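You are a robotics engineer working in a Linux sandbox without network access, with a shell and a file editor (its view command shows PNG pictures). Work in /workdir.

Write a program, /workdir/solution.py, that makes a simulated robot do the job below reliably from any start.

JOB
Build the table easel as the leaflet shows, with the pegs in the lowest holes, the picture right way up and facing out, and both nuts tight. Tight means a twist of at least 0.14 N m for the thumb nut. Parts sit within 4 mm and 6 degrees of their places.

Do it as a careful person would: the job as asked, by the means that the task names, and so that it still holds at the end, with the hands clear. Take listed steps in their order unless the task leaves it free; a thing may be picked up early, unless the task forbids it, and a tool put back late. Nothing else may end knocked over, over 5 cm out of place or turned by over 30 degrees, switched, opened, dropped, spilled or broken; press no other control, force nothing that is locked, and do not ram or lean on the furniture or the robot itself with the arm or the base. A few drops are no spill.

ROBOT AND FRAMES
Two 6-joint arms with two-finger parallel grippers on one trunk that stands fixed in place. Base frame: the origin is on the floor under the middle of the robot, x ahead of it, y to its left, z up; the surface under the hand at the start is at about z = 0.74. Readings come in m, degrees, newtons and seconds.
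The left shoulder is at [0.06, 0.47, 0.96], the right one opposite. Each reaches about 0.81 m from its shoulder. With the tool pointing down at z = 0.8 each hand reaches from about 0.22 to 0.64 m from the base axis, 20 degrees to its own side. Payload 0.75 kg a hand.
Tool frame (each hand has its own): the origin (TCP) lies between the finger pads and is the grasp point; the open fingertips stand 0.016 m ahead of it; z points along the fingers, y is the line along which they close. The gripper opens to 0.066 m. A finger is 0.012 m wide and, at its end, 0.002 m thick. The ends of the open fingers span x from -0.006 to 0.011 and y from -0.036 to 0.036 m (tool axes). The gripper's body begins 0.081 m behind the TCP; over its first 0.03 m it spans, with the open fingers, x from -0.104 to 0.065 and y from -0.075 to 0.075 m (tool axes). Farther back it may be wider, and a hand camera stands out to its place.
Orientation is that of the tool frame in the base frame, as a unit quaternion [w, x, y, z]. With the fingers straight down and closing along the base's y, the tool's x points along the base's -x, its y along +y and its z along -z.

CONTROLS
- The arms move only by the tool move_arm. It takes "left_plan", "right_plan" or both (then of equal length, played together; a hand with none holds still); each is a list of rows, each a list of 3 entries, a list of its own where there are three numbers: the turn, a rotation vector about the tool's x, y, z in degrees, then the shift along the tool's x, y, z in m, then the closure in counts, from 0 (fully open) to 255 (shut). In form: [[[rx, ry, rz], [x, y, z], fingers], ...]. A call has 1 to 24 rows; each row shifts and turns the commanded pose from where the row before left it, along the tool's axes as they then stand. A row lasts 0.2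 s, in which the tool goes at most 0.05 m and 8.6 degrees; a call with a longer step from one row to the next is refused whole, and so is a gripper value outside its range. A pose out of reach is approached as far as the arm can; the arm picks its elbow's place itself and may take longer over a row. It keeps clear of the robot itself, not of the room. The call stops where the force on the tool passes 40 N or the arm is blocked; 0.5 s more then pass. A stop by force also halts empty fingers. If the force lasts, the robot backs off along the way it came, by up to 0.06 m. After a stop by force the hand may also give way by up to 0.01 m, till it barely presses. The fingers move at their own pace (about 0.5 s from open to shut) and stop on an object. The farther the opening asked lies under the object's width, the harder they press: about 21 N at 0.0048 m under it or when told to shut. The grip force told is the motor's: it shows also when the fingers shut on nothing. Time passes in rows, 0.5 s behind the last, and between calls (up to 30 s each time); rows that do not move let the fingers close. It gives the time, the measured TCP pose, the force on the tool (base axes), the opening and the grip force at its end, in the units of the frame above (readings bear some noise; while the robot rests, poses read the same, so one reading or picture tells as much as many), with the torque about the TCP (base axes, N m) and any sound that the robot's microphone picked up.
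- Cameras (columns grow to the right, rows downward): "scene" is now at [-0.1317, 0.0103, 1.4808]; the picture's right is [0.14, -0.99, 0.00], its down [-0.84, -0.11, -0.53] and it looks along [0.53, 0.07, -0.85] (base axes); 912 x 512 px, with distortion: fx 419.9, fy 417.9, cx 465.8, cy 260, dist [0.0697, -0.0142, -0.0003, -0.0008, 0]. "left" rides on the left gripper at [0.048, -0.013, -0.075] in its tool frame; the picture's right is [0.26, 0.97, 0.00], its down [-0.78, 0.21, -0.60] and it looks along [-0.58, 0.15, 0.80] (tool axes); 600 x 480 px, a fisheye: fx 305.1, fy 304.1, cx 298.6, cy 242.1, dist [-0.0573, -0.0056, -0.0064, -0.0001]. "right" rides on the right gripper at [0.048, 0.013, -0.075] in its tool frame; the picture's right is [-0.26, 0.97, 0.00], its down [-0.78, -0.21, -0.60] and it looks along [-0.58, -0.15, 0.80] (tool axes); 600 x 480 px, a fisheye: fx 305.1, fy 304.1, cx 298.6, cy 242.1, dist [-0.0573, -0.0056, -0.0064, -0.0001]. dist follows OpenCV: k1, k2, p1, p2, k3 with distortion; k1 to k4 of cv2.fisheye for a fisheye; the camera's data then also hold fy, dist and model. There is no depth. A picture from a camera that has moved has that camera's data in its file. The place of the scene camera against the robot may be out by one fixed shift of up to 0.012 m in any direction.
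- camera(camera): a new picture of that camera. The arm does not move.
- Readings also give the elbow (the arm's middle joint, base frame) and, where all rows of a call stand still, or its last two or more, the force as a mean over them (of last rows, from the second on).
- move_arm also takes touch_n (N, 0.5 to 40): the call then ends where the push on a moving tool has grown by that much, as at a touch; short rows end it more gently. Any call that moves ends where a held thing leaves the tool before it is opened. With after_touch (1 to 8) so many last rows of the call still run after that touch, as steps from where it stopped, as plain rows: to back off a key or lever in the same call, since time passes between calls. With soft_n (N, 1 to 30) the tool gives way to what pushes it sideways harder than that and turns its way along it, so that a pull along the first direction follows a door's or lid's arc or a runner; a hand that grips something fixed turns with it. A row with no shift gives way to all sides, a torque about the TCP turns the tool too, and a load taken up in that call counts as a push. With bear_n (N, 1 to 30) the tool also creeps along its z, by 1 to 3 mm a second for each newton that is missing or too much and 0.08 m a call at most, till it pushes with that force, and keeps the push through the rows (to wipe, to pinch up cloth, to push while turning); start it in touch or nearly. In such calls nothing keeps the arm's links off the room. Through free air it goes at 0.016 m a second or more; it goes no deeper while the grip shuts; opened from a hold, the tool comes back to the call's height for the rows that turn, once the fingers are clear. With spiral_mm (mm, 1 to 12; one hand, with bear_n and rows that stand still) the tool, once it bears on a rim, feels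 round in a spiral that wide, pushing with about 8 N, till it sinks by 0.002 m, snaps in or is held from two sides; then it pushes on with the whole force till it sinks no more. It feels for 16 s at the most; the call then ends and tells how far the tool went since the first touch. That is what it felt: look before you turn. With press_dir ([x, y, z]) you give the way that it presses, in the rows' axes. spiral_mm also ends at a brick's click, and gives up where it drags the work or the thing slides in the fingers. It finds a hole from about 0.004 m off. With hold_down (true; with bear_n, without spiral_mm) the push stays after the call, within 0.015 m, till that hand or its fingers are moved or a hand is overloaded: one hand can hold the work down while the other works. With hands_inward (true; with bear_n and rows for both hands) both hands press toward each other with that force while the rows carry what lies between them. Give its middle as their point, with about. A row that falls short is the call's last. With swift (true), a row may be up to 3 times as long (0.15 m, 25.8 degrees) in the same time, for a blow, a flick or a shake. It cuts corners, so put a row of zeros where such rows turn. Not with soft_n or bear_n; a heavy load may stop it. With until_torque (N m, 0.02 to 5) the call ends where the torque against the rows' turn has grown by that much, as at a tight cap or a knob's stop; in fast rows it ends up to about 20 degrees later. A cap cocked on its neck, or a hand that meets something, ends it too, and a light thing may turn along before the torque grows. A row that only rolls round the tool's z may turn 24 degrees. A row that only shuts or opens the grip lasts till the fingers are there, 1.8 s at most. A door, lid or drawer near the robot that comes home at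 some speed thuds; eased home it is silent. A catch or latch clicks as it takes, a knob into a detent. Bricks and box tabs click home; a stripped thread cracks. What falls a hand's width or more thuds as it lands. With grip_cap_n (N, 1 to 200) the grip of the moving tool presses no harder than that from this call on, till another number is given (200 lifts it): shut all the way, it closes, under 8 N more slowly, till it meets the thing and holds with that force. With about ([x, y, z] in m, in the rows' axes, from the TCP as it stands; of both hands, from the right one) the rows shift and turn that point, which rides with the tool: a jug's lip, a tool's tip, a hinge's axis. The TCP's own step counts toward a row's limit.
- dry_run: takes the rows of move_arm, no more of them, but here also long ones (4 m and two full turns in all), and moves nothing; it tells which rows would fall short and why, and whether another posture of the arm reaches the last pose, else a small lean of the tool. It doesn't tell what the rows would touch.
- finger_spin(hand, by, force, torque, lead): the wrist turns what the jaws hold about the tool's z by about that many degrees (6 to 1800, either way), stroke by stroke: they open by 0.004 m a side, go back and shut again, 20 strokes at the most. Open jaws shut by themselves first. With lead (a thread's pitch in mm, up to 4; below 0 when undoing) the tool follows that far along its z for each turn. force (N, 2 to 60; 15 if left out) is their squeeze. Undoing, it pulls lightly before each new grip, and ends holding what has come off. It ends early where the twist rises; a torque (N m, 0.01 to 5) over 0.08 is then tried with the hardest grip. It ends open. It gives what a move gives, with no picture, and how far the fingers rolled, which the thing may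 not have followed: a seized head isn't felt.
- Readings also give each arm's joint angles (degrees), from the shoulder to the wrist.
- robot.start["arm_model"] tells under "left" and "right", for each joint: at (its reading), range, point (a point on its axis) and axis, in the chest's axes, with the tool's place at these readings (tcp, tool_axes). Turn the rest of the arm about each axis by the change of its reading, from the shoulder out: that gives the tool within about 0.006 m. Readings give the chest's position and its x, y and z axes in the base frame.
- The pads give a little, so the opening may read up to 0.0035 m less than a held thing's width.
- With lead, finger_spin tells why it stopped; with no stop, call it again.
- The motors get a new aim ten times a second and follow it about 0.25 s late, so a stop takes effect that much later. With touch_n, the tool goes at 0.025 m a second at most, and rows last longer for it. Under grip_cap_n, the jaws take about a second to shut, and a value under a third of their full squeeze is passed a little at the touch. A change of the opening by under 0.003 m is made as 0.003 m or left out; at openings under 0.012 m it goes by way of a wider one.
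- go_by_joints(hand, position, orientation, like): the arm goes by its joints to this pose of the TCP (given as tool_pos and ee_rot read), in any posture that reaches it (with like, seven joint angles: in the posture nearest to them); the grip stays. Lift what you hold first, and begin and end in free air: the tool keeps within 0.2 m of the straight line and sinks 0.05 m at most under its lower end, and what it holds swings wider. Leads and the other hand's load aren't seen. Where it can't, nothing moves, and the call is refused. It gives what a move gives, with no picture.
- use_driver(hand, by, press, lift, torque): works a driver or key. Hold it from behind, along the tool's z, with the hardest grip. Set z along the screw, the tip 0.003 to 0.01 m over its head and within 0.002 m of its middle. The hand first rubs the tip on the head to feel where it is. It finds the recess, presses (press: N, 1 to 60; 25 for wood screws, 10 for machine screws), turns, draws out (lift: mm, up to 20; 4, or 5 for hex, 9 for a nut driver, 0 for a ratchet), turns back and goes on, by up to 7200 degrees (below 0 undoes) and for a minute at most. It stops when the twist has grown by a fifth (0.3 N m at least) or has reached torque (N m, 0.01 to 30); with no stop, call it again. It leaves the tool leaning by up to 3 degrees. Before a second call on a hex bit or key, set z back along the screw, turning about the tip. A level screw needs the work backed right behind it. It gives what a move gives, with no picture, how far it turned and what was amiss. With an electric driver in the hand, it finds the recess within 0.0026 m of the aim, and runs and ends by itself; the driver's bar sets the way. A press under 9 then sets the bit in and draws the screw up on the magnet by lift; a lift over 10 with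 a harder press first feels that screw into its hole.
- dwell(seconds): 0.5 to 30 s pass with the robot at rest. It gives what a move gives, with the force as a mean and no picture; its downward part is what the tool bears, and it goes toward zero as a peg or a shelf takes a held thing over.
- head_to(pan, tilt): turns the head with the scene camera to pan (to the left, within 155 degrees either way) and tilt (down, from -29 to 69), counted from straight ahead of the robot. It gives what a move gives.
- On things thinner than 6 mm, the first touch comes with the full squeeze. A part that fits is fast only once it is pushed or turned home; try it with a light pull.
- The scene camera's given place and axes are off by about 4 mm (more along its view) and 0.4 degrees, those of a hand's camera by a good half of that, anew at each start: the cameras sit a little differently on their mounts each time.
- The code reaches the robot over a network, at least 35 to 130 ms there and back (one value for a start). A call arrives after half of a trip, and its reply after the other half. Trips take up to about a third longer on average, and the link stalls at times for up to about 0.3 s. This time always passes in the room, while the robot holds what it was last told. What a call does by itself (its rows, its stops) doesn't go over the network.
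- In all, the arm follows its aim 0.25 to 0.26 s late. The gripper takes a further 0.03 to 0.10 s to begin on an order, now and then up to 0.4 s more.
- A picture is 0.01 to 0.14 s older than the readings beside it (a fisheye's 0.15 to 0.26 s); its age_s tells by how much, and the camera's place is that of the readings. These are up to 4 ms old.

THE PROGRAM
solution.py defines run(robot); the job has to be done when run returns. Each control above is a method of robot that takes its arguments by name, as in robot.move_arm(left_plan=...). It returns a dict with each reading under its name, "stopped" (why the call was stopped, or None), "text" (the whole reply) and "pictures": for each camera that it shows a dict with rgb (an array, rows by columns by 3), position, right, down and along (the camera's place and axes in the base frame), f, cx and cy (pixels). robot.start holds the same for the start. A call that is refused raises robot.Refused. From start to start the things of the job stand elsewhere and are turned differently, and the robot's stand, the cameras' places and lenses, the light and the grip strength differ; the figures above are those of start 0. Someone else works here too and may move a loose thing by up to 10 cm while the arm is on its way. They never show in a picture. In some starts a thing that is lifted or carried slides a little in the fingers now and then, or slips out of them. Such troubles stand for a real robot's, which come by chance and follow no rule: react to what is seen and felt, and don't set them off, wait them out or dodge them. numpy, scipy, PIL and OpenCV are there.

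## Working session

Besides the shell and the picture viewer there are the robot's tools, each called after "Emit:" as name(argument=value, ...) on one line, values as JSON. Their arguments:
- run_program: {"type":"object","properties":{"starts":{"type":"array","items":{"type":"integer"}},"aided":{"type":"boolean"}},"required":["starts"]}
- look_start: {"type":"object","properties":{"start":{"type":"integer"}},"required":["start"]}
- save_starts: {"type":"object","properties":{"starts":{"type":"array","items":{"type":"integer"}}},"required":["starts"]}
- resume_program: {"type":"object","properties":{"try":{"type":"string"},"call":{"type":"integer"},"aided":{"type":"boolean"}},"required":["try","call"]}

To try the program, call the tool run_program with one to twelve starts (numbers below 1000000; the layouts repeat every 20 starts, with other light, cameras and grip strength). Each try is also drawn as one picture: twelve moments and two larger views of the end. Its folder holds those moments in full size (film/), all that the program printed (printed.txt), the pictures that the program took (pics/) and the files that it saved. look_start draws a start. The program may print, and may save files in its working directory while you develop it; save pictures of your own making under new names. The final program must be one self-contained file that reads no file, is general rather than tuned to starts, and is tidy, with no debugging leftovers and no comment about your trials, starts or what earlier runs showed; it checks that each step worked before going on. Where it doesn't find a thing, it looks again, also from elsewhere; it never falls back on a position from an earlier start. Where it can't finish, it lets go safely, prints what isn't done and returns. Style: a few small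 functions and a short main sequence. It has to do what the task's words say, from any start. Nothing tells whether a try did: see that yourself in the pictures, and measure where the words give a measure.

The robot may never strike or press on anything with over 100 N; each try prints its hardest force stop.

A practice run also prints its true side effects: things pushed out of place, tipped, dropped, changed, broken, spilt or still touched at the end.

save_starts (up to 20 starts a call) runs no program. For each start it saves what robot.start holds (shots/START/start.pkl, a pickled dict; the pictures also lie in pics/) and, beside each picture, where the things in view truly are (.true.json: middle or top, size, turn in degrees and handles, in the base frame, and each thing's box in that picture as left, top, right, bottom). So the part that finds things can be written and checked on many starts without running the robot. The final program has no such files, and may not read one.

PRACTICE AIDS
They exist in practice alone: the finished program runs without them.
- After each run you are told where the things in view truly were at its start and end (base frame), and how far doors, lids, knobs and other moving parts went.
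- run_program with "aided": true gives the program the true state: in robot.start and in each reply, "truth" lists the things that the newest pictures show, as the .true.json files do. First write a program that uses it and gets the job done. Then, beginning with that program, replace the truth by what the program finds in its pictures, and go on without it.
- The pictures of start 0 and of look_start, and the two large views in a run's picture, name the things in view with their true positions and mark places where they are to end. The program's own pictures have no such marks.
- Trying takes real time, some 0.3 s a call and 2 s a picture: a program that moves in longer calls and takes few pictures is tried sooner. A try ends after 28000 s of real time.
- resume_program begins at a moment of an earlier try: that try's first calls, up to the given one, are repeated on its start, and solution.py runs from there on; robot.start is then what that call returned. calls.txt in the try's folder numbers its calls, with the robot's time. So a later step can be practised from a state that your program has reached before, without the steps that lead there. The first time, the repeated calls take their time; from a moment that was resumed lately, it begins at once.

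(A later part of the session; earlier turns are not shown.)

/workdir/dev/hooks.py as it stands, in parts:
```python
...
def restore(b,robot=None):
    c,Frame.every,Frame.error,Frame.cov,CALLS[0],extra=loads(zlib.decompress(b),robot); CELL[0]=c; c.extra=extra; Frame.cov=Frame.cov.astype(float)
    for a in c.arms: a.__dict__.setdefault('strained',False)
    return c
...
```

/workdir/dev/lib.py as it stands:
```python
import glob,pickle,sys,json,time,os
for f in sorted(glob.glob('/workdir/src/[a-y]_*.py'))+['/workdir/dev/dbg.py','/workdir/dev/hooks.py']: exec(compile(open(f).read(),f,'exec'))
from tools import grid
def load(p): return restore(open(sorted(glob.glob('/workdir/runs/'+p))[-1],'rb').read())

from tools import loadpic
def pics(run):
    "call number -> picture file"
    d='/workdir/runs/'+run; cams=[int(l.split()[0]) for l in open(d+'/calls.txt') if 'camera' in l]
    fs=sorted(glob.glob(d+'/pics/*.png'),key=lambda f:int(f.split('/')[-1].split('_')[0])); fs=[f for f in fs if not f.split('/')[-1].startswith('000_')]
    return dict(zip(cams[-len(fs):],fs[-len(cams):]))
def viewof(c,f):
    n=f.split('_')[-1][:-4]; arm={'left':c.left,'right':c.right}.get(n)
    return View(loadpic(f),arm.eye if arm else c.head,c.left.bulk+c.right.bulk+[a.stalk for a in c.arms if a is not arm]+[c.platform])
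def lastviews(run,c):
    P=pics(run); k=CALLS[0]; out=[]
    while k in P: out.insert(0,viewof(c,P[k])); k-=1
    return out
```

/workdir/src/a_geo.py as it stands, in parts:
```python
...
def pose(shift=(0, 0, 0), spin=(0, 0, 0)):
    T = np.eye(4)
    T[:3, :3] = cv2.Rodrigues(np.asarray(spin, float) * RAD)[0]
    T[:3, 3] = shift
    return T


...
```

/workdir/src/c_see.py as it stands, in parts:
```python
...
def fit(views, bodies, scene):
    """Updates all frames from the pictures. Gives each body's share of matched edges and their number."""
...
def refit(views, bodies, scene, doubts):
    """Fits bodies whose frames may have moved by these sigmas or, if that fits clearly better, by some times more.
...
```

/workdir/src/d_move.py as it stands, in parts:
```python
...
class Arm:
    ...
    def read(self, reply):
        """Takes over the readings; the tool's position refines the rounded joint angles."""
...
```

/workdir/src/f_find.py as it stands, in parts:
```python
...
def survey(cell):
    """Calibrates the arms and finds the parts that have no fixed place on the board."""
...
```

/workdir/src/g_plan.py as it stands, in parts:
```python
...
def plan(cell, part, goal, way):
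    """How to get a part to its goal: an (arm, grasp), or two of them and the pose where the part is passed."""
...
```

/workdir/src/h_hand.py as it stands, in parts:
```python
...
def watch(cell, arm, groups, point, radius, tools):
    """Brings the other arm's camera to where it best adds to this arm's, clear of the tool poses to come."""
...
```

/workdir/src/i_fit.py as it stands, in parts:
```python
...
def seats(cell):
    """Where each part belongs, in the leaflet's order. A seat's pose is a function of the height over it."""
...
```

Emit:
run_program(starts=[2,7,8,9,13,15,17,18], aided=true)

```text
start 2: the program ran to its end; ended at 319 s after 142 calls; force stops 0; side effects: none; picture: runs/025_start2/film.png
truly, at the start (base frame, m): easel upright middle [0.328, 0.115, 0.769], turned -90.0 degrees; ledge peg middle [0.378, 0.293, 0.777], turned -90.0 degrees; easel upright middle [0.328, 0.165, 0.769], turned -90.0 degrees; ledge peg middle [0.378, 0.237, 0.777], turned -90.0 degrees; canvas ledge middle [0.243, -0.315, 0.761], turned -90.0 degrees; flower canvas middle [0.464, -0.315, 0.812], turned -90.0 degrees; canvas clamp bar middle [0.327, -0.315, 0.762], turned -90.0 degrees; easel head rail middle [0.399, -0.315, 0.764], turned -90.0 degrees; blue dipper pot middle [0.467, 0.301, 0.772], turned 24.0 degrees; thumb nut middle [0.311, 0.225, 0.756], turned 127.0 degrees; thumb nut middle [0.326, 0.302, 0.756], turned 162.0 degrees; easel base middle [0.369, -0.05, 0.776], turned -90.0 degrees; easel work board middle [0.339, -0.05, 0.764], turned -90.0 degrees; blue tray middle [0.599, -0.235, 0.752], turned -90.0 degrees
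truly, at the end (base frame, m): easel upright middle [0.328, 0.115, 0.769], turned -90.0 degrees; ledge peg middle [0.378, 0.293, 0.777], turned -90.0 degrees; easel upright middle [0.328, 0.165, 0.769], turned -90.0 degrees; ledge peg middle [0.378, 0.237, 0.777], turned -90.0 degrees; canvas ledge middle [0.243, -0.315, 0.761], turned -90.0 degrees; flower canvas middle [0.464, -0.315, 0.812], turned -90.0 degrees; canvas clamp bar middle [0.327, -0.315, 0.762], turned -90.0 degrees; easel head rail middle [0.399, -0.315, 0.764], turned -90.0 degrees; blue dipper pot middle [0.289, -0.05, 0.779], turned -91.0 degrees; thumb nut middle [0.311, 0.225, 0.756], turned 127.0 degrees; thumb nut middle [0.326, 0.302, 0.756], turned 162.0 degrees; painted red t-shirt middle [0.327, -0.666, 0.772], its own corners (two of the hem, then the upper outer ends) [[0.248, -0.67, 0.741], [0.32, -0.662, 0.741], [0.376, -0.764, 0.741], [0.272, -0.589, 0.741]], the middle of its top edge [0.411, -0.688, 0.745], 21% lying open
[0 0s] begin Mon Dec 28 08:34:45 2026 2 4775
[13 24s] look ['l'] lf0+lf1 0.78
[17 31s] look ['l'] lf0+lf1 0.73
[21 40s] look ['l'] lf0+lf1 0.72
[27 56s] look ['l'] lf0+lf1 0.72
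[31 64s] look ['l'] lf0+lf1 0.78
[37 79s] look ['l'] lf0+lf1 0.72
[45 97s] look ['r'] rf0+rf1 0.76
[50 111s] look ['r'] rf0+rf1 0.79
[54 118s] look ['r'] rf0+rf1 0.77
[59 131s] look ['r'] rf0+rf1 0.75
[64 141s] look ['r'] rf0+rf1 0.74
[71 162s] look ['r'] rf0+rf1 0.73
[74 173s] locate ledge 0.8 [ -84.81 -265.52   -0.02    0.25   -0.18    0.15]
[74 173s] locate rail 0.74 [  59.93 -266.3     8.24    0.97    0.4  -179.72]
[74 173s] locate pot 0.66 [142.52 325.52  18.17 -99.24  39.2   88.78]
[79 182s] look ['l'] 
[83 188s] look ['l'] 
[83 188s] locate pot 0.78 [127.44 351.02  -0.08  -0.99   1.13  -0.31]
[83 188s] locate nut0 0.81 [-32.19 271.83   0.57  -0.39   0.05  -0.18]
[83 188s] locate nut1 0.79 [-17.34 349.25   0.79  -0.44  -0.12  -0.67]
[83 188s] surveyed Mon Dec 28 08:47:55 2026 107.941441235
[83 188s] plan pot 9.207593258483392 [('left', array([ 2.,  1., 30.]), array([ 0.4,  0.2, -0.9]))]
[88 227s] look ['l'] pot 0.93
[92 231s] look ['l'] pot 0.93
[101 244s] look ['l'] pot 0.84
[112 273s] look ['l', 'r'] base 0.87 pot 0.89
[112 273s]    seen 39.1 [ 0.09 -3.92] [-0.86 -0.65  0.01] base [29.88 -1.19  0.04]
[117 279s] look ['l', 'r'] base 0.91 pot 0.88
[117 279s]    seen 19.6 [ 1.63 -0.71] [ 1.4   0.05 -0.55] base [29.91 -1.39  0.07]
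[119 283s]    at 16.6 [-0.22 -0.75]
[120 284s]    fk 8.7 [-0.64  0.25]
[123 286s] look ['l', 'r'] base 0.91 pot 0.86
[123 286s]    seen 8.5 [-0.21  0.65] [-0.14 -0.82  0.  ] base [30.01 -1.35  0.04]
[124 289s]    fk 1.6 [-0.35  0.98]
[127 290s] look ['l', 'r'] base 0.89 pot 0.80
[127 290s]    seen 1.7 [0.25 0.48] [ 0.71 -0.33 -0.29] base [29.96 -1.01 -0.04]
[128 293s]    fk 0.7 [-0.14 -0.72]
[131 294s] look ['l', 'r'] base 0.91 pot 0.81
[131 294s]    seen 0.9 [ 0.39 -0.5 ] [-0.38 -0.74 -0.55] base [29.88 -1.21 -0.04]
[136 300s] look ['l', 'r'] base 0.89 pot 0.83
[136 300s] final 0.7 [ 0.03 -0.64  0.  ] [-0.64 -0.63 -1.08] base [29.87 -0.86  0.24 -0.04  0.09 -0.07]
[142 319s] done Mon Dec 28 08:50:17 2026 121.662016863

start 7: the program ran to its end; ended at 312 s after 139 calls; force stops 0; side effects: none; picture: runs/025_start7/film.png
truly, at the start (base frame, m): easel upright middle [0.478, 0.115, 0.769], turned -90.0 degrees; ledge peg middle [0.528, 0.293, 0.777], turned -90.0 degrees; easel upright middle [0.478, 0.165, 0.769], turned -90.0 degrees; ledge peg middle [0.528, 0.237, 0.777], turned -90.0 degrees; canvas ledge middle [0.393, -0.315, 0.761], turned -90.0 degrees; flower canvas middle [0.614, -0.315, 0.812], turned -90.0 degrees; canvas clamp bar middle [0.477, -0.315, 0.762], turned -90.0 degrees; easel head rail middle [0.557, -0.256, 0.762], turned 76.0 degrees; blue dipper pot middle [0.595, 0.224, 0.772], turned 82.0 degrees; thumb nut middle [0.359, 0.269, 0.756], turned -147.0 degrees; thumb nut middle [0.395, 0.32, 0.756], turned 148.0 degrees; easel base middle [0.519, -0.05, 0.776], turned -90.0 degrees; easel work board middle [0.489, -0.05, 0.764], turned -90.0 degrees
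truly, at the end (base frame, m): easel upright middle [0.478, 0.115, 0.769], turned -90.0 degrees; ledge peg middle [0.528, 0.293, 0.777], turned -90.0 degrees; easel upright middle [0.478, 0.165, 0.769], turned -90.0 degrees; ledge peg middle [0.528, 0.237, 0.777], turned -90.0 degrees; canvas ledge middle [0.393, -0.315, 0.761], turned -90.0 degrees; flower canvas middle [0.614, -0.315, 0.812], turned -90.0 degrees; canvas clamp bar middle [0.477, -0.315, 0.762], turned -90.0 degrees; easel head rail middle [0.557, -0.256, 0.762], turned 76.0 degrees; blue dipper pot middle [0.438, -0.049, 0.779], turned 56.0 degrees; thumb nut middle [0.359, 0.269, 0.756], turned -147.0 degrees; thumb nut middle [0.395, 0.32, 0.756], turned 148.0 degrees; painted red t-shirt middle [0.477, -0.666, 0.772], its own corners (two of the hem, then the upper outer ends) [[0.398, -0.67, 0.741], [0.47, -0.662, 0.741], [0.526, -0.764, 0.741], [0.422, -0.589, 0.741]], the middle of its top edge [0.561, -0.688, 0.745], 21% lying open
[0 0s] begin Mon Dec 28 08:34:44 2026 2 4765
[12 23s] look ['l'] lf0+lf1 0.70
[17 33s] look ['l'] lf0+lf1 0.75
[22 43s] look ['l'] lf0+lf1 0.77
[27 53s] look ['l'] lf0+lf1 0.76
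[32 64s] look ['l'] lf0+lf1 0.79
[37 73s] look ['l'] lf0+lf1 0.75
[44 88s] look ['r'] rf0+rf1 0.73
[49 98s] look ['r'] rf0+rf1 0.75
[53 104s] look ['r'] rf0+rf1 0.75
[59 120s] look ['r'] rf0+rf1 0.78
[64 130s] look ['r'] rf0+rf1 0.75
[69 140s] look ['r'] rf0+rf1 0.71
[71 144s] locate ledge 0.71 [ -80.98 -264.95    0.16    0.05   -0.34    0.08]
[71 144s] locate rail 0.72 [   6.91 -272.56    9.18   -0.65   -1.23   -0.54]
[71 144s] locate pot 0.77 [115.03 275.39  -0.29  -0.84  -1.56  -1.9 ]
[71 144s] locate nut0 0.76 [-122.51  320.38    0.28    0.33    0.04    0.66]
[71 144s] locate nut1 0.66 [-161.46  270.21   17.38   -1.37  109.88    2.13]
[77 181s] look ['l'] 
[82 192s] look ['l'] 
[82 192s] locate nut1 0.79 [-94.73 370.46   0.61  -0.15   0.16   0.13]
[82 192s] surveyed Mon Dec 28 08:47:35 2026 94.4384794
[82 192s] plan pot 11.26542753994589 [('left', array([ 2., -1., 30.]), array([ 0.5, -0.1, -0.9]))]
[87 219s] look ['l'] pot 0.81
[92 227s] look ['l'] pot 0.74
[99 238s] look ['l'] pot 0.69
[110 266s] look ['l', 'r'] base 0.88 pot 0.79
[110 266s]    seen 29.6 [1.51 0.58] [ 0.41 -0.22 -0.29] base [30.43 -0.91  0.11]
[118 275s] look ['l', 'r'] base 0.87 pot 0.80
[118 275s]    seen 19.7 [0.38 0.36] [1.   0.44 0.01] base [30.45 -1.07  0.12]
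[120 278s]    at 15.9 [ 0.4  -0.12]
[121 279s]    fk 7.8 [-0.81  1.77]
[124 280s] look ['l', 'r'] base 0.86 pot 0.85
[124 280s]    seen 5.6 [-0.61  1.44] [-0.5  -0.52 -0.33] base [30.32 -0.97  0.15]
[125 283s]    fk 0.2 [-1.22  1.76]
[128 285s] look ['l', 'r'] base 0.85 pot 0.85
[128 285s]    seen 0.4 [-0.79  1.2 ] [-0.11  0.13  0.11] base [30.25 -0.74  0.11]
[133 291s] look ['l', 'r'] base 0.85 pot 0.79
[133 291s] final 0.2 [-0.84  1.87  0.  ] [0.83 0.26 3.4 ] base [30.28 -0.93  0.18  0.04  0.11  0.08]
[139 312s] done Mon Dec 28 08:49:48 2026 108.239462068

start 8: the program ran to its end; ended at 361 s after 152 calls; force stops 0; side effects: none; picture: runs/025_start8/film.png
truly, at the start (base frame, m): easel upright middle [0.328, 0.165, 0.769], turned -90.0 degrees; ledge peg middle [0.378, 0.343, 0.777], turned -90.0 degrees; easel upright middle [0.328, 0.215, 0.769], turned -90.0 degrees; ledge peg middle [0.378, 0.287, 0.777], turned -90.0 degrees; canvas ledge middle [0.243, -0.265, 0.761], turned -90.0 degrees; flower canvas middle [0.464, -0.265, 0.812], turned -90.0 degrees; canvas clamp bar middle [0.327, -0.265, 0.762], turned -90.0 degrees; easel head rail middle [0.399, -0.265, 0.764], turned -90.0 degrees; blue dipper pot middle [0.471, 0.411, 0.769], turned -144.0 degrees; thumb nut middle [0.323, 0.276, 0.756], turned -116.0 degrees; thumb nut middle [0.273, 0.384, 0.756], turned -69.0 degrees; easel base middle [0.369, 0.0, 0.776], turned -90.0 degrees; easel work board middle [0.339, 0.0, 0.764], turned -90.0 degrees; easel leaflet middle [0.651, 0.213, 0.873], turned -96.0 degrees
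truly, at the end (base frame, m): easel upright middle [0.328, 0.165, 0.769], turned -90.0 degrees; ledge peg middle [0.378, 0.343, 0.777], turned -90.0 degrees; easel upright middle [0.328, 0.215, 0.769], turned -90.0 degrees; ledge peg middle [0.378, 0.287, 0.777], turned -90.0 degrees; canvas ledge middle [0.243, -0.265, 0.761], turned -90.0 degrees; flower canvas middle [0.464, -0.265, 0.812], turned -90.0 degrees; canvas clamp bar middle [0.327, -0.265, 0.762], turned -90.0 degrees; easel head rail middle [0.399, -0.265, 0.764], turned -90.0 degrees; blue dipper pot middle [0.289, 0.0, 0.779], turned 160.0 degrees; thumb nut middle [0.323, 0.276, 0.756], turned -116.0 degrees; thumb nut middle [0.273, 0.384, 0.756], turned -69.0 degrees; painted red t-shirt middle [0.327, -0.616, 0.772], its own corners (two of the hem, then the upper outer ends) [[0.248, -0.62, 0.741], [0.32, -0.612, 0.741], [0.376, -0.714, 0.741], [0.272, -0.539, 0.741]], the middle of its top edge [0.411, -0.638, 0.745], 21% lying open
[0 0s] begin Mon Dec 28 08:34:45 2026 2 4779
[13 27s] look ['l'] lf0+lf1 0.73
[18 41s] look ['l'] lf0+lf1 0.65
[22 48s] look ['l'] lf0+lf1 0.79
[28 65s] look ['l'] lf0+lf1 0.69
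[33 74s] look ['l'] lf0+lf1 0.77
[38 84s] look ['l'] lf0+lf1 0.74
[45 100s] look ['r'] rf0+rf1 0.70
[49 108s] look ['r'] rf0+rf1 0.76
[54 118s] look ['r'] rf0+rf1 0.66
[58 127s] look ['r'] rf0+rf1 0.73
[63 138s] look ['r'] rf0+rf1 0.74
[68 148s] look ['r'] rf0+rf1 0.71
[70 153s] locate ledge 0.83 [ -78.79 -265.04   -0.01   -0.4    -0.21   -0.26]
[70 153s] locate rail 0.75 [  63.29 -262.95   11.15   -0.4     0.17    0.13]
[70 153s] locate pot 0.66 [-155.46  487.53    8.9    53.15   66.76  -53.46]
[76 184s] look ['l'] 
[82 201s] look ['l'] 
[82 201s] locate pot 0.66 [137.48 436.25  15.22 -71.21  84.23  40.66]
[86 225s] look ['l'] 
[86 225s] locate pot 0.71 [132.32 402.89  -0.47 -22.91  -0.19   0.75]
[86 225s] locate nut0 0.79 [-14.28 279.56  -0.73  -0.64   0.3    0.5 ]
[86 225s] locate nut1 0.71 [-65.26 387.74  -0.21  -0.33   0.14  -0.03]
[86 225s] surveyed Mon Dec 28 08:48:14 2026 105.737887273
[86 225s] plan pot 8.784376085260192 [('left', array([ 2., -1., 30.]), array([ 0.4, -0.2, -0.9]))]
[92 260s] look ['l'] pot 0.82
[97 266s] look ['l'] pot 0.74
[105 279s] look ['l'] pot 0.65
[116 307s] look ['l', 'r'] base 0.86 pot 0.77
[116 307s]    seen 33.4 [-1.15 -5.34] [-0.65 -0.28 -0.4 ] base [30.04  0.16  0.04]
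[122 314s] look ['l', 'r'] base 0.84 pot 0.78
[122 314s]    seen 18.6 [-0.69 -0.94] [-0.52  0.81 -0.54] base [29.7   0.18  0.13]
[125 319s]    at 15.7 [-0.39  0.5 ]
[126 320s]    fk 11.3 [ 1.11 -0.64]
[129 322s] look ['l', 'r'] base 0.82 pot 0.82
[129 322s]    seen 12.3 [ 0.22 -3.17] [-4.04  0.96  0.18] base [29.86  0.28  0.16]
[133 329s]    at 16.7 [ 0.68 -0.1 ]
[134 330s]    fk 6.6 [-0.55  1.35]
[137 331s] look ['l', 'r'] base 0.83 pot 0.80
[137 331s]    seen 5.7 [-0.78  0.66] [-0.8   0.53  0.15] base [29.93  0.34  0.1 ]
[138 334s]    fk 0.8 [ 0.07 -0.51]
[141 335s] look ['l', 'r'] base 0.83 pot 0.78
[141 335s]    seen 1.0 [ 0.15 -0.7 ] [-0.93  0.67 -0.09] base [30.04  0.19  0.12]
[146 341s] look ['l', 'r'] base 0.86 pot 0.85
[146 341s] final 0.4 [ 0.24 -0.45  0.  ] [-1.09  0.13  0.29] base [30.09  0.27  0.08  0.1  -0.08  0.04]
[152 361s] done Mon Dec 28 08:50:31 2026 120.841136628

start 9: the program ran to its end; ended at 380 s after 161 calls; force stops 0; side effects: none; picture: runs/025_start9/film.png
truly, at the start (base frame, m): easel upright middle [0.478, 0.115, 0.769], turned -90.0 degrees; ledge peg middle [0.528, 0.293, 0.777], turned -90.0 degrees; easel upright middle [0.478, 0.165, 0.769], turned -90.0 degrees; ledge peg middle [0.528, 0.237, 0.777], turned -90.0 degrees; canvas ledge middle [0.393, -0.315, 0.761], turned -90.0 degrees; flower canvas middle [0.614, -0.315, 0.812], turned -90.0 degrees; canvas clamp bar middle [0.477, -0.315, 0.762], turned -90.0 degrees; easel head rail middle [0.549, -0.315, 0.764], turned -90.0 degrees; blue dipper pot middle [0.541, 0.363, 0.769], turned 85.0 degrees; thumb nut middle [0.349, 0.252, 0.756], turned -56.0 degrees; thumb nut middle [0.438, 0.275, 0.756], turned -124.0 degrees; easel base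 middle [0.519, -0.05, 0.776], turned -90.0 degrees; easel work board middle [0.489, -0.05, 0.764], turned -90.0 degrees
truly, at the end (base frame, m): easel upright middle [0.478, 0.115, 0.769], turned -90.0 degrees; ledge peg middle [0.528, 0.293, 0.777], turned -90.0 degrees; easel upright middle [0.478, 0.165, 0.769], turned -90.0 degrees; ledge peg middle [0.528, 0.237, 0.777], turned -90.0 degrees; canvas ledge middle [0.393, -0.315, 0.761], turned -90.0 degrees; flower canvas middle [0.614, -0.315, 0.812], turned -90.0 degrees; canvas clamp bar middle [0.477, -0.315, 0.762], turned -90.0 degrees; easel head rail middle [0.549, -0.315, 0.764], turned -90.0 degrees; blue dipper pot middle [0.439, -0.051, 0.779], turned 78.0 degrees; thumb nut middle [0.349, 0.252, 0.756], turned -56.0 degrees; thumb nut middle [0.438, 0.275, 0.756], turned -124.0 degrees; painted red t-shirt middle [0.477, -0.666, 0.772], its own corners (two of the hem, then the upper outer ends) [[0.398, -0.67, 0.741], [0.47, -0.662, 0.741], [0.526, -0.764, 0.741], [0.422, -0.589, 0.741]], the middle of its top edge [0.561, -0.688, 0.745], 21% lying open
[0 0s] begin Mon Dec 28 08:34:34 2026 2 4751
[12 22s] look ['l'] lf0+lf1 0.78
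[17 34s] look ['l'] lf0+lf1 0.80
[21 40s] look ['l'] lf0+lf1 0.80
[27 55s] look ['l'] lf0+lf1 0.76
[33 73s] look ['l'] lf0+lf1 0.75
[40 94s] look ['l'] lf0+lf1 0.75
[48 112s] look ['r'] rf0+rf1 0.78
[53 122s] look ['r'] rf0+rf1 0.75
[57 131s] look ['r'] rf0+rf1 0.70
[62 140s] look ['r'] rf0+rf1 0.73
[67 149s] look ['r'] rf0+rf1 0.75
[71 156s] look ['r'] rf0+rf1 0.67
[73 163s] locate ledge 0.84 [ -85.   -265.52   -0.08   -0.05    0.19    0.02]
[73 163s] locate rail 0.79 [  59.72 -263.64    9.52   -0.37   -0.32 -179.64]
[73 163s] locate pot 0.66 [  67.89  429.5    17.25  102.95   23.27 -117.95]
[78 189s] look ['l'] 
[82 197s] look ['l'] 
[82 197s] locate pot 0.66 [ 28.3  417.87  20.25   7.96  92.04  18.32]
[86 208s] look ['l'] 
[86 208s] locate pot 0.71 [ 50.88 405.83  -1.55 -20.61   1.09   1.7 ]
[86 208s] locate nut0 0.74 [-54.79 327.22  -1.1    0.37   0.     0.22]
[86 208s] locate nut1 0.66 [  70.98  434.32    8.48  110.04   -5.59 -136.19]
[92 250s] look ['l'] 
[96 258s] look ['l'] 
[96 258s] locate nut1 0.84 [-139.65  302.28   -0.09   -0.14   -0.05   -0.69]
[96 258s] surveyed Mon Dec 28 08:48:33 2026 112.566318287
[96 258s] plan pot 9.656570222111492 [('left', array([ 3., -2., 30.]), array([ 0.6, -0.4, -0.7]))]
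[102 277s] look ['l'] pot 0.77
[108 284s] look ['l'] pot 0.73
[119 300s] look ['l'] pot 0.75
[131 330s] look ['l', 'r'] base 0.83 pot 0.75
[131 330s]    seen 35.5 [ 1.94 -2.72] [-0.29 -0.09 -1.79] base [30.18 -0.37 -0.13]
[137 338s] look ['l', 'r'] base 0.80 pot 0.77
[137 338s]    seen 18.0 [-1.2  -0.28] [-0.1  -0.27 -1.8 ] base [30.18 -0.4  -0.13]
[142 345s]    at 15.2 [-0.54  0.24]
[143 346s]    fk 5.4 [-1.02 -0.36]
[146 347s] look ['l', 'r'] base 0.80 pot 0.80
[146 347s]    seen 4.5 [-0.53  0.2 ] [ 0.01 -0.55 -0.66] base [30.19 -0.53 -0.1 ]
[147 350s]    fk 0.3 [ 0.36 -0.58]
[150 351s] look ['l', 'r'] base 0.80 pot 0.82
[150 351s]    seen 0.4 [ 0.62 -0.57] [-0.24 -1.06 -0.94] base [30.17 -0.53 -0.1 ]
[155 358s] look ['l', 'r'] base 0.82 pot 0.82
[155 358s] final 0.2 [ 0.77 -0.21  0.  ] [ 0.15 -1.21 -0.72] base [30.14 -0.88  0.05  0.01  0.03 -0.15]
[161 380s] done Mon Dec 28 08:50:45 2026 126.915326312

start 13: the program ran to its end; ended at 322 s after 147 calls; force stops 0; side effects: none; picture: runs/025_start13/film.png
truly, at the start (base frame, m): easel upright middle [0.478, 0.115, 0.769], turned -90.0 degrees; ledge peg middle [0.528, 0.293, 0.777], turned -90.0 degrees; easel upright middle [0.478, 0.165, 0.769], turned -90.0 degrees; ledge peg middle [0.528, 0.237, 0.777], turned -90.0 degrees; canvas ledge middle [0.393, -0.315, 0.761], turned -90.0 degrees; flower canvas middle [0.614, -0.315, 0.812], turned -90.0 degrees; canvas clamp bar middle [0.477, -0.315, 0.762], turned -90.0 degrees; easel head rail middle [0.539, -0.293, 0.764], turned -88.0 degrees; blue dipper pot middle [0.603, 0.327, 0.772], turned -50.0 degrees; thumb nut middle [0.42, 0.218, 0.756], turned 83.0 degrees; thumb nut middle [0.385, 0.362, 0.749], turned 35.0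 degrees; easel base middle [0.519, -0.05, 0.776], turned -90.0 degrees; easel work board middle [0.489, -0.05, 0.764], turned -90.0 degrees
truly, at the end (base frame, m): easel upright middle [0.478, 0.115, 0.769], turned -90.0 degrees; ledge peg middle [0.528, 0.293, 0.777], turned -90.0 degrees; easel upright middle [0.478, 0.165, 0.769], turned -90.0 degrees; ledge peg middle [0.528, 0.237, 0.777], turned -90.0 degrees; canvas ledge middle [0.393, -0.315, 0.761], turned -90.0 degrees; flower canvas middle [0.614, -0.315, 0.812], turned -90.0 degrees; canvas clamp bar middle [0.477, -0.315, 0.762], turned -90.0 degrees; easel head rail middle [0.539, -0.293, 0.764], turned -88.0 degrees; blue dipper pot middle [0.44, -0.051, 0.779], turned -20.0 degrees; thumb nut middle [0.42, 0.218, 0.756], turned 83.0 degrees; thumb nut middle [0.385, 0.362, 0.749], turned 35.0 degrees; painted red t-shirt middle [0.477, -0.666, 0.772], its own corners (two of the hem, then the upper outer ends) [[0.398, -0.67, 0.741], [0.47, -0.662, 0.741], [0.526, -0.764, 0.741], [0.422, -0.589, 0.741]], the middle of its top edge [0.561, -0.688, 0.745], 21% lying open
[0 0s] begin Mon Dec 28 08:34:34 2026 2 4743
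[12 23s] look ['l'] lf0+lf1 0.75
[17 34s] look ['l'] lf0+lf1 0.72
[21 41s] look ['l'] lf0+lf1 0.83
[25 49s] look ['l'] lf0+lf1 0.78
[29 56s] look ['l'] lf0+lf1 0.75
[33 64s] look ['l'] lf0+lf1 0.73
[41 82s] look ['r'] rf0+rf1 0.78
[46 96s] look ['r'] rf0+rf1 0.76
[50 104s] look ['r'] rf0+rf1 0.77
[54 112s] look ['r'] rf0+rf1 0.79
[59 122s] look ['r'] rf0+rf1 0.80
[64 133s] look ['r'] rf0+rf1 0.73
[66 140s] locate ledge 0.86 [ -87.05 -265.13    0.15    0.4    -1.26   -0.31]
[66 140s] locate rail 0.66 [  46.72 -244.67   11.06   -2.65    1.43 -176.65]
[72 163s] look ['r'] 
[76 171s] look ['r'] 
[76 171s] locate rail 0.9 [  49.86 -243.86    8.45   -0.02    0.17 -177.54]
[76 171s] locate pot 0.76 [114.15 372.27  -0.32  -1.07   0.65   1.46]
[76 171s] locate nut0 0.74 [-101.36  407.33   -5.81  -15.65   -1.83    0.  ]
[76 171s] locate nut1 0.66 [ 33.55 391.46   0.29   9.95  84.12 -14.67]
[85 190s] look ['l'] 
[89 198s] look ['l'] 
[89 198s] locate nut1 0.82 [-68.96 268.43   0.14  -0.24  -0.2   -0.26]
[89 198s] surveyed Mon Dec 28 08:47:44 2026 107.851131792
[89 198s] plan pot 10.380986374167705 [('left', array([ 2., -3., 30.]), array([ 0.4, -0.6, -0.7]))]
[95 226s] look ['l'] pot 0.85
[100 232s] look ['l'] pot 0.80
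[109 245s] look ['l'] pot 0.87
[121 277s] look ['l', 'r'] base 0.85 pot 0.80
[121 277s]    seen 36.7 [ 3.85 -4.24] [-1.09 -0.75  0.36] base [30.05 -0.06 -0.02]
[127 284s] look ['l', 'r'] base 0.83 pot 0.82
[127 284s]    seen 19.7 [-0.46 -1.61] [ 0.71 -0.25  0.36] base [30.1  -0.24 -0.05]
[128 288s]    at 16.3 [-0.31  0.04]
[129 289s]    fk 6.4 [0.35 1.62]
[132 290s] look ['l', 'r'] base 0.83 pot 0.80
[132 290s]    seen 5.5 [0.71 1.31] [-0.56 -1.   -0.32] base [29.97 -0.05  0.04]
[133 293s]    fk 0.5 [-0.12  0.51]
[136 294s] look ['l', 'r'] base 0.85 pot 0.79
[136 294s]    seen 0.7 [ 1.37 -1.25] [-1.14 -2.19 -0.45] base [29.97 -0.03  0.01]
[141 300s] look ['l', 'r'] base 0.82 pot 0.81
[141 300s] final 0.3 [ 0.71 -0.8   0.  ] [-0.51 -0.94 -0.69] base [30.11 -0.21  0.1   0.07  0.08  0.02]
[147 322s] done Mon Dec 28 08:49:42 2026 120.450862419

start 15: the program ran to its end; ended at 302 s after 133 calls; force stops 0; side effects: none; picture: runs/025_start15/film.png
truly, at the start (base frame, m): easel upright middle [0.428, 0.115, 0.769], turned -90.0 degrees; ledge peg middle [0.478, 0.293, 0.777], turned -90.0 degrees; easel upright middle [0.428, 0.165, 0.769], turned -90.0 degrees; ledge peg middle [0.478, 0.237, 0.777], turned -90.0 degrees; canvas ledge middle [0.323, -0.368, 0.761], turned 84.0 degrees; flower canvas middle [0.564, -0.315, 0.812], turned -90.0 degrees; canvas clamp bar middle [0.427, -0.315, 0.762], turned -90.0 degrees; easel head rail middle [0.499, -0.315, 0.764], turned -90.0 degrees; blue dipper pot middle [0.503, 0.364, 0.769], turned -30.0 degrees; thumb nut middle [0.436, 0.232, 0.756], turned 89.0 degrees; thumb nut middle [0.373, 0.364, 0.753], turned 175.0 degrees; easel base middle [0.469, -0.05, 0.776], turned -90.0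 degrees; easel work board middle [0.439, -0.05, 0.764], turned -90.0 degrees
truly, at the end (base frame, m): easel upright middle [0.428, 0.115, 0.769], turned -90.0 degrees; ledge peg middle [0.478, 0.293, 0.777], turned -90.0 degrees; easel upright middle [0.428, 0.165, 0.769], turned -90.0 degrees; ledge peg middle [0.478, 0.237, 0.777], turned -90.0 degrees; canvas ledge middle [0.323, -0.368, 0.761], turned 84.0 degrees; flower canvas middle [0.564, -0.315, 0.812], turned -90.0 degrees; canvas clamp bar middle [0.428, -0.315, 0.762], turned -90.0 degrees; easel head rail middle [0.499, -0.315, 0.764], turned -90.0 degrees; blue dipper pot middle [0.39, -0.051, 0.779], turned -13.0 degrees; thumb nut middle [0.436, 0.232, 0.756], turned 89.0 degrees; thumb nut middle [0.373, 0.364, 0.753], turned 175.0 degrees; painted red t-shirt middle [0.427, -0.666, 0.772], its own corners (two of the hem, then the upper outer ends) [[0.348, -0.67, 0.741], [0.42, -0.662, 0.741], [0.476, -0.764, 0.741], [0.372, -0.589, 0.741]], the middle of its top edge [0.511, -0.688, 0.745], 21% lying open
[0 0s] begin Mon Dec 28 08:34:33 2026 2 4731
[12 23s] look ['l'] lf0+lf1 0.80
[17 34s] look ['l'] lf0+lf1 0.77
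[23 50s] look ['l'] lf0+lf1 0.78
[29 65s] look ['l'] lf0+lf1 0.73
[33 73s] look ['l'] lf0+lf1 0.80
[37 81s] look ['l'] lf0+lf1 0.72
[44 96s] look ['r'] rf0+rf1 0.77
[49 110s] look ['r'] rf0+rf1 0.73
[54 120s] look ['r'] rf0+rf1 0.69
[59 131s] look ['r'] rf0+rf1 0.74
[64 141s] look ['r'] rf0+rf1 0.79
[68 149s] look ['r'] rf0+rf1 0.76
[70 154s] locate ledge 0.72 [-126.49 -320.68    0.21   -0.34    0.73  174.66]
[70 154s] locate rail 0.86 [  59.44 -266.68    7.31   -0.42    0.78 -179.6 ]
[70 154s] locate pot 0.79 [ 61.29 402.75  -3.15 -19.84   1.38  -1.13]
[70 154s] locate nut0 0.73 [ -4.47 277.07  -2.21  -0.59  -0.04  -0.17]
[70 154s] locate nut1 0.69 [-69.12 402.89   4.24 -66.06  71.67  65.67]
[70 154s] surveyed Mon Dec 28 08:38:08 2026 44.033466271
[70 154s] plan pot 9.341823946416433 [('left', array([ 2., -2., 30.]), array([ 0.5, -0.5, -0.7]))]
[76 192s] look ['l'] pot 0.79
[79 196s] look ['l'] pot 0.66
[90 212s] look ['l'] pot 0.77
[101 249s] look ['l', 'r'] base 0.83 pot 0.78
[101 249s]    seen 29.2 [0.97 0.08] [-0.19 -0.04 -0.09] base [29.9  -0.3  -0.07]
[106 254s] look ['l', 'r'] base 0.82 pot 0.75
[106 254s]    seen 20.5 [-0.29 -0.35] [-0.21  0.19 -0.09] base [29.97 -0.28 -0.08]
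[111 266s]    at 16.4 [0.38 0.33]
[112 266s]    fk 9.6 [1.53 0.41]
[115 268s] look ['l', 'r'] base 0.80 pot 0.73
[115 268s]    seen 9.6 [0.79 1.19] [ 1.52  1.27 -0.01] base [29.97 -0.19 -0.13]
[116 271s]    fk 3.0 [ 0.28 -0.07]
[119 272s] look ['l', 'r'] base 0.79 pot 0.81
[119 272s]    seen 2.5 [-0.27  0.98] [ 1.54  0.77 -0.24] base [29.98 -0.16 -0.14]
[120 276s]    fk -0.1 [ 0.75 -0.79]
[123 277s] look ['l', 'r'] base 0.81 pot 0.85
[123 277s]    seen 0.7 [ 1.31 -0.5 ] [ 0.42 -0.23 -0.43] base [29.96 -0.14 -0.08]
[128 284s] look ['l', 'r'] base 0.80 pot 0.80
[128 284s] final 0.6 [ 0.63 -0.72 -0.  ] [-0.8   0.37 -0.76] base [30.01 -0.41  0.06 -0.01 -0.   -0.02]
[133 302s] done Mon Dec 28 08:49:31 2026 109.160527348

start 17: the simulator could not run this start; take another

start 18: the program ran to its end; ended at 306 s after 139 calls; force stops 0; side effects: none; picture: runs/025_start18/film.png
truly, at the start (base frame, m): easel upright middle [0.478, 0.115, 0.769], turned -90.0 degrees; ledge peg middle [0.528, 0.293, 0.777], turned -90.0 degrees; easel upright middle [0.478, 0.165, 0.769], turned -90.0 degrees; ledge peg middle [0.528, 0.237, 0.777], turned -90.0 degrees; canvas ledge middle [0.393, -0.315, 0.761], turned -90.0 degrees; flower canvas middle [0.614, -0.315, 0.812], turned -90.0 degrees; canvas clamp bar middle [0.477, -0.315, 0.762], turned -90.0 degrees; easel head rail middle [0.576, -0.32, 0.755], turned 92.0 degrees; blue dipper pot middle [0.485, 0.346, 0.772], turned -131.0 degrees; thumb nut middle [0.362, 0.202, 0.756], turned 83.0 degrees; thumb nut middle [0.373, 0.252, 0.756], turned 60.0 degrees; easel base middle [0.519, -0.05, 0.776], turned -90.0 degrees; easel work board middle [0.489, -0.05, 0.764], turned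 -90.0 degrees
truly, at the end (base frame, m): easel upright middle [0.478, 0.115, 0.769], turned -90.0 degrees; ledge peg middle [0.528, 0.293, 0.777], turned -90.0 degrees; easel upright middle [0.478, 0.165, 0.769], turned -90.0 degrees; ledge peg middle [0.528, 0.237, 0.777], turned -90.0 degrees; canvas ledge middle [0.394, -0.315, 0.761], turned -90.0 degrees; flower canvas middle [0.614, -0.315, 0.812], turned -90.0 degrees; canvas clamp bar middle [0.478, -0.315, 0.762], turned -90.0 degrees; easel head rail middle [0.576, -0.32, 0.755], turned 92.0 degrees; blue dipper pot middle [0.44, -0.051, 0.779], turned -101.0 degrees; thumb nut middle [0.362, 0.202, 0.756], turned 83.0 degrees; thumb nut middle [0.373, 0.252, 0.756], turned 60.0 degrees; painted red t-shirt middle [0.477, -0.666, 0.772], its own corners (two of the hem, then the upper outer ends) [[0.398, -0.67, 0.741], [0.47, -0.662, 0.741], [0.526, -0.764, 0.741], [0.422, -0.589, 0.741]], the middle of its top edge [0.561, -0.688, 0.745], 21% lying open
[0 0s] begin Mon Dec 28 08:34:34 2026 2 4755
[13 24s] look ['l'] lf0+lf1 0.71
[19 39s] look ['l'] lf0+lf1 0.79
[23 45s] look ['l'] lf0+lf1 0.80
[27 51s] look ['l'] lf0+lf1 0.76
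[31 58s] look ['l'] lf0+lf1 0.79
[36 67s] look ['l'] lf0+lf1 0.76
[43 81s] look ['r'] rf0+rf1 0.68
[47 89s] look ['r'] rf0+rf1 0.74
[53 104s] look ['r'] rf0+rf1 0.78
[57 110s] look ['r'] rf0+rf1 0.76
[63 129s] look ['r'] rf0+rf1 0.78
[67 135s] look ['r'] rf0+rf1 0.80
[69 140s] locate ledge 0.74 [ -86.43 -264.7    -0.05    0.27    0.29   -0.05]
[69 140s] locate rail 0.8 [  87.02 -270.32   -0.08   -0.16   -0.18    1.49]
[69 140s] locate pot 0.71 [ -1.31 396.69   0.77  -1.28   0.85  -1.33]
[69 140s] locate nut0 0.76 [-123.14  252.23    0.7    -0.08    0.28   -0.45]
[69 140s] locate nut1 0.66 [-122.11  292.8     6.11  -30.47   77.53   27.96]
[74 174s] look ['l'] 
[79 184s] look ['l'] 
[79 184s] locate nut1 0.79 [-115.92  302.42    0.44    0.01   -0.09   -0.4 ]
[79 184s] surveyed Mon Dec 28 08:38:17 2026 45.815459847
[79 184s] plan pot 9.52040198270138 [('left', array([ 2., -3., 30.]), array([ 0.4, -0.6, -0.7]))]
[85 200s] look ['l'] pot 0.89
[89 204s] look ['l'] pot 0.83
[96 215s] look ['l'] pot 0.84
[108 255s] look ['l', 'r'] base 0.84 pot 0.77
[108 255s]    seen 37.7 [ 4.17 -5.11] [-1.62 -1.11  0.21] base [29.72 -0.38 -0.09]
[114 262s] look ['l', 'r'] base 0.80 pot 0.84
[114 262s]    seen 17.1 [-0.29  0.44] [ 0.25 -0.76  0.94] base [29.78 -0.37 -0.07]
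[120 270s]    at 16.7 [1.06 0.33]
[121 271s]    fk 3.7 [-1.28  1.43]
[124 272s] look ['l', 'r'] base 0.83 pot 0.83
[124 272s]    seen 2.8 [-0.9   1.05] [-0.43  0.2  -0.53] base [29.49 -0.2   0.05]
[125 275s]    fk -0.5 [ 0.61 -0.46]
[128 276s] look ['l', 'r'] base 0.83 pot 0.83
[128 276s]    seen 0.6 [ 0.88 -1.64] [-0.77 -0.33 -0.04] base [29.69 -0.03  0.  ]
[133 284s] look ['l', 'r'] base 0.85 pot 0.85
[133 284s] final 0.5 [ 0.82 -0.93  0.  ] [-0.59 -0.71 -0.46] base [29.67 -0.1  -0.09  0.03  0.06  0.03]
[139 306s] done Mon Dec 28 08:49:20 2026 108.463274871
```

```bash
cd /workdir/dev; free -m; dmesg 2>/dev/null | tail -5; ls ../runs/025_start17 2>/dev/null; cat > z1.py <<'EOF'
from lib import *
import cProfile,pstats
run='025_start9'
def prof(f,n=14):
    p=cProfile.Profile(); t=time.process_time(); p.runcall(f); print('cpu %.1f'%(time.process_time()-t)); s=io.StringIO(); pstats.Stats(p,stream=s).sort_stats('tottime').print_stats(n); print('\n'.join(l[:150] for l in s.getvalue().split('\n')[6:] if l.strip()))
P_=pics(run)
def looks():
    for f in sorted(glob.glob('/workdir/runs/%s/pre_01[3-5]*.pkl'%run)):
        c=restore(open(f,'rb').read()); arms,groups=c.extra
        views=[viewof(c,P_[CALLS[0]+1+k]) for k in range(len(arms))]
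        sh=[refit(views,b,c.scene,d) for b,d in groups]
        fit(views, [b for b in c.scene if not any(b in bodies for bodies, _ in groups)], c.scene); print(sh)
prof(looks,22)
c=load(run+'/snap_*survey.pkl'); seat=seats(c)[c.pot]; g=seat.pose(0)
prof(lambda:plan(c,c.pot,g,g[:3,2]*30))
c=load(run+'/snap_*held.pkl'); seat=seats(c)[c.pot]
Arm.grip=lambda *a,**k:0
Arm.drive=lambda *a,**k:0
prof(lambda:watch(c,c.left,([c.pot],seat.partners),seat.pose(seat.entry)[:3,3],45,[c.left.hand.T]*6))
EOF
export OMP_NUM_THREADS=1; python z1.py
```

```text
               total        used        free      shared  buff/cache   available
Mem:            3984         304        3617          13         283        3680
Swap:              0           0           0
look_0013.jpg
look_0017.jpg
look_0022.jpg
look_0026.jpg
look_0033.jpg
look_0038.jpg
look_0045.jpg
look_0050.jpg
look_0054.jpg
look_0060.jpg
look_0064.jpg
look_0069.jpg
pics
pre_0012.pkl
pre_0016.pkl
pre_0021.pkl
pre_0025.pkl
pre_0032.pkl
pre_0037.pkl
pre_0044.pkl
pre_0049.pkl
pre_0053.pkl
pre_0059.pkl
pre_0063.pkl
pre_0068.pkl
printed.txt
solution.py
[np.float64(0.8003646308113036), np.float64(0.7700534759358288)]
[np.float64(0.8063583815028902), np.float64(0.7669172932330827)]
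[np.float64(0.8017751479289941), np.float64(0.813953488372093)]
[np.float64(0.8171953255425709), np.float64(0.8133333333333335)]
cpu 5.6
     4833    0.661    0.000    0.661    0.000 {method 'reduce' of 'numpy.ufunc' objects}
    96182    0.576    0.000    0.576    0.000 {Rodrigues}
      368    0.499    0.001    0.499    0.001 {method 'reduceat' of 'numpy.ufunc' objects}
      184    0.384    0.002    0.894    0.005 /workdir/src/c_see.py:62(hidden)
96182/18779    0.279    0.000    1.560    0.000 /workdir/src/c_see.py:44(T)
       48    0.261    0.005    1.387    0.029 /workdir/src/c_see.py:148(edge_strength)
    96182    0.249    0.000    1.043    0.000 /workdir/src/a_geo.py:28(pose)
    96182    0.159    0.000    1.235    0.000 /workdir/src/c_see.py:40(offset)
      136    0.096    0.001    0.096    0.001 {GaussianBlur}
    24700    0.088    0.000    0.088    0.000 {method 'astype' of 'numpy.ndarray' objects}
        8    0.080    0.010    0.080    0.010 {imread}
       12    0.078    0.006    5.578    0.465 /workdir/src/c_see.py:193(fit)
       72    0.065    0.001    1.530    0.021 /workdir/src/c_see.py:186(<genexpr>)
      128    0.064    0.001    0.064    0.001 {blur}
cpu 1.4
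     1988    0.336    0.000    0.336    0.000 {method 'reduceat' of 'numpy.ufunc' objects}
    44732    0.167    0.000    0.167    0.000 {method 'reduce' of 'numpy.ufunc' objects}
    19424    0.110    0.000    0.110    0.000 {Rodrigues}
      994    0.083    0.000    0.739    0.001 /workdir/src/d_move.py:15(gap)
     3524    0.067    0.000    0.175    0.000 /workdir/src/a_geo.py:87(inverse)
     2982    0.065    0.000    0.409    0.000 /workdir/src/d_move.py:19(<genexpr>)
    19424    0.053    0.000    0.210    0.000 /workdir/src/a_geo.py:28(pose)
     3524    0.022    0.000    0.479    0.000 /workdir/src/d_move.py:66(solve)
     5215    0.021    0.000    0.079    0.000 /workdir/src/d_move.py:61(bias)
     8139    0.017    0.000    0.112    0.000 /workdir/src/c_see.py:40(offset)
     4236    0.017    0.000    0.034    0.000 /workdir/src/d_move.py:23(slack)
cpu 1.4
      510    0.484    0.001    0.484    0.001 {method 'reduceat' of 'numpy.ufunc' objects}
      102    0.151    0.001    0.374    0.004 /workdir/src/c_see.py:62(hidden)
    18686    0.112    0.000    0.112    0.000 {Rodrigues}
    18686    0.056    0.000    0.211    0.000 /workdir/src/a_geo.py:28(pose)
      459    0.055    0.000    0.324    0.001 /workdir/src/d_move.py:19(<genexpr>)
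15441/3862    0.053    0.000    0.265    0.000 /workdir/src/c_see.py:44(T)
     6168    0.051    0.000    0.051    0.000 {method 'reduce' of 'numpy.ufunc' objects}
    15869    0.028    0.000    0.208    0.000 /workdir/src/c_see.py:40(offset)
      153    0.023    0.000    0.419    0.003 /workdir/src/d_move.py:15(gap)
      257    0.022    0.000    0.116    0.000 /workdir/src/c_see.py:56(planes)
      510    0.015    0.000    0.052    0.000 /workdir/src/c_see.py:96(project)
```

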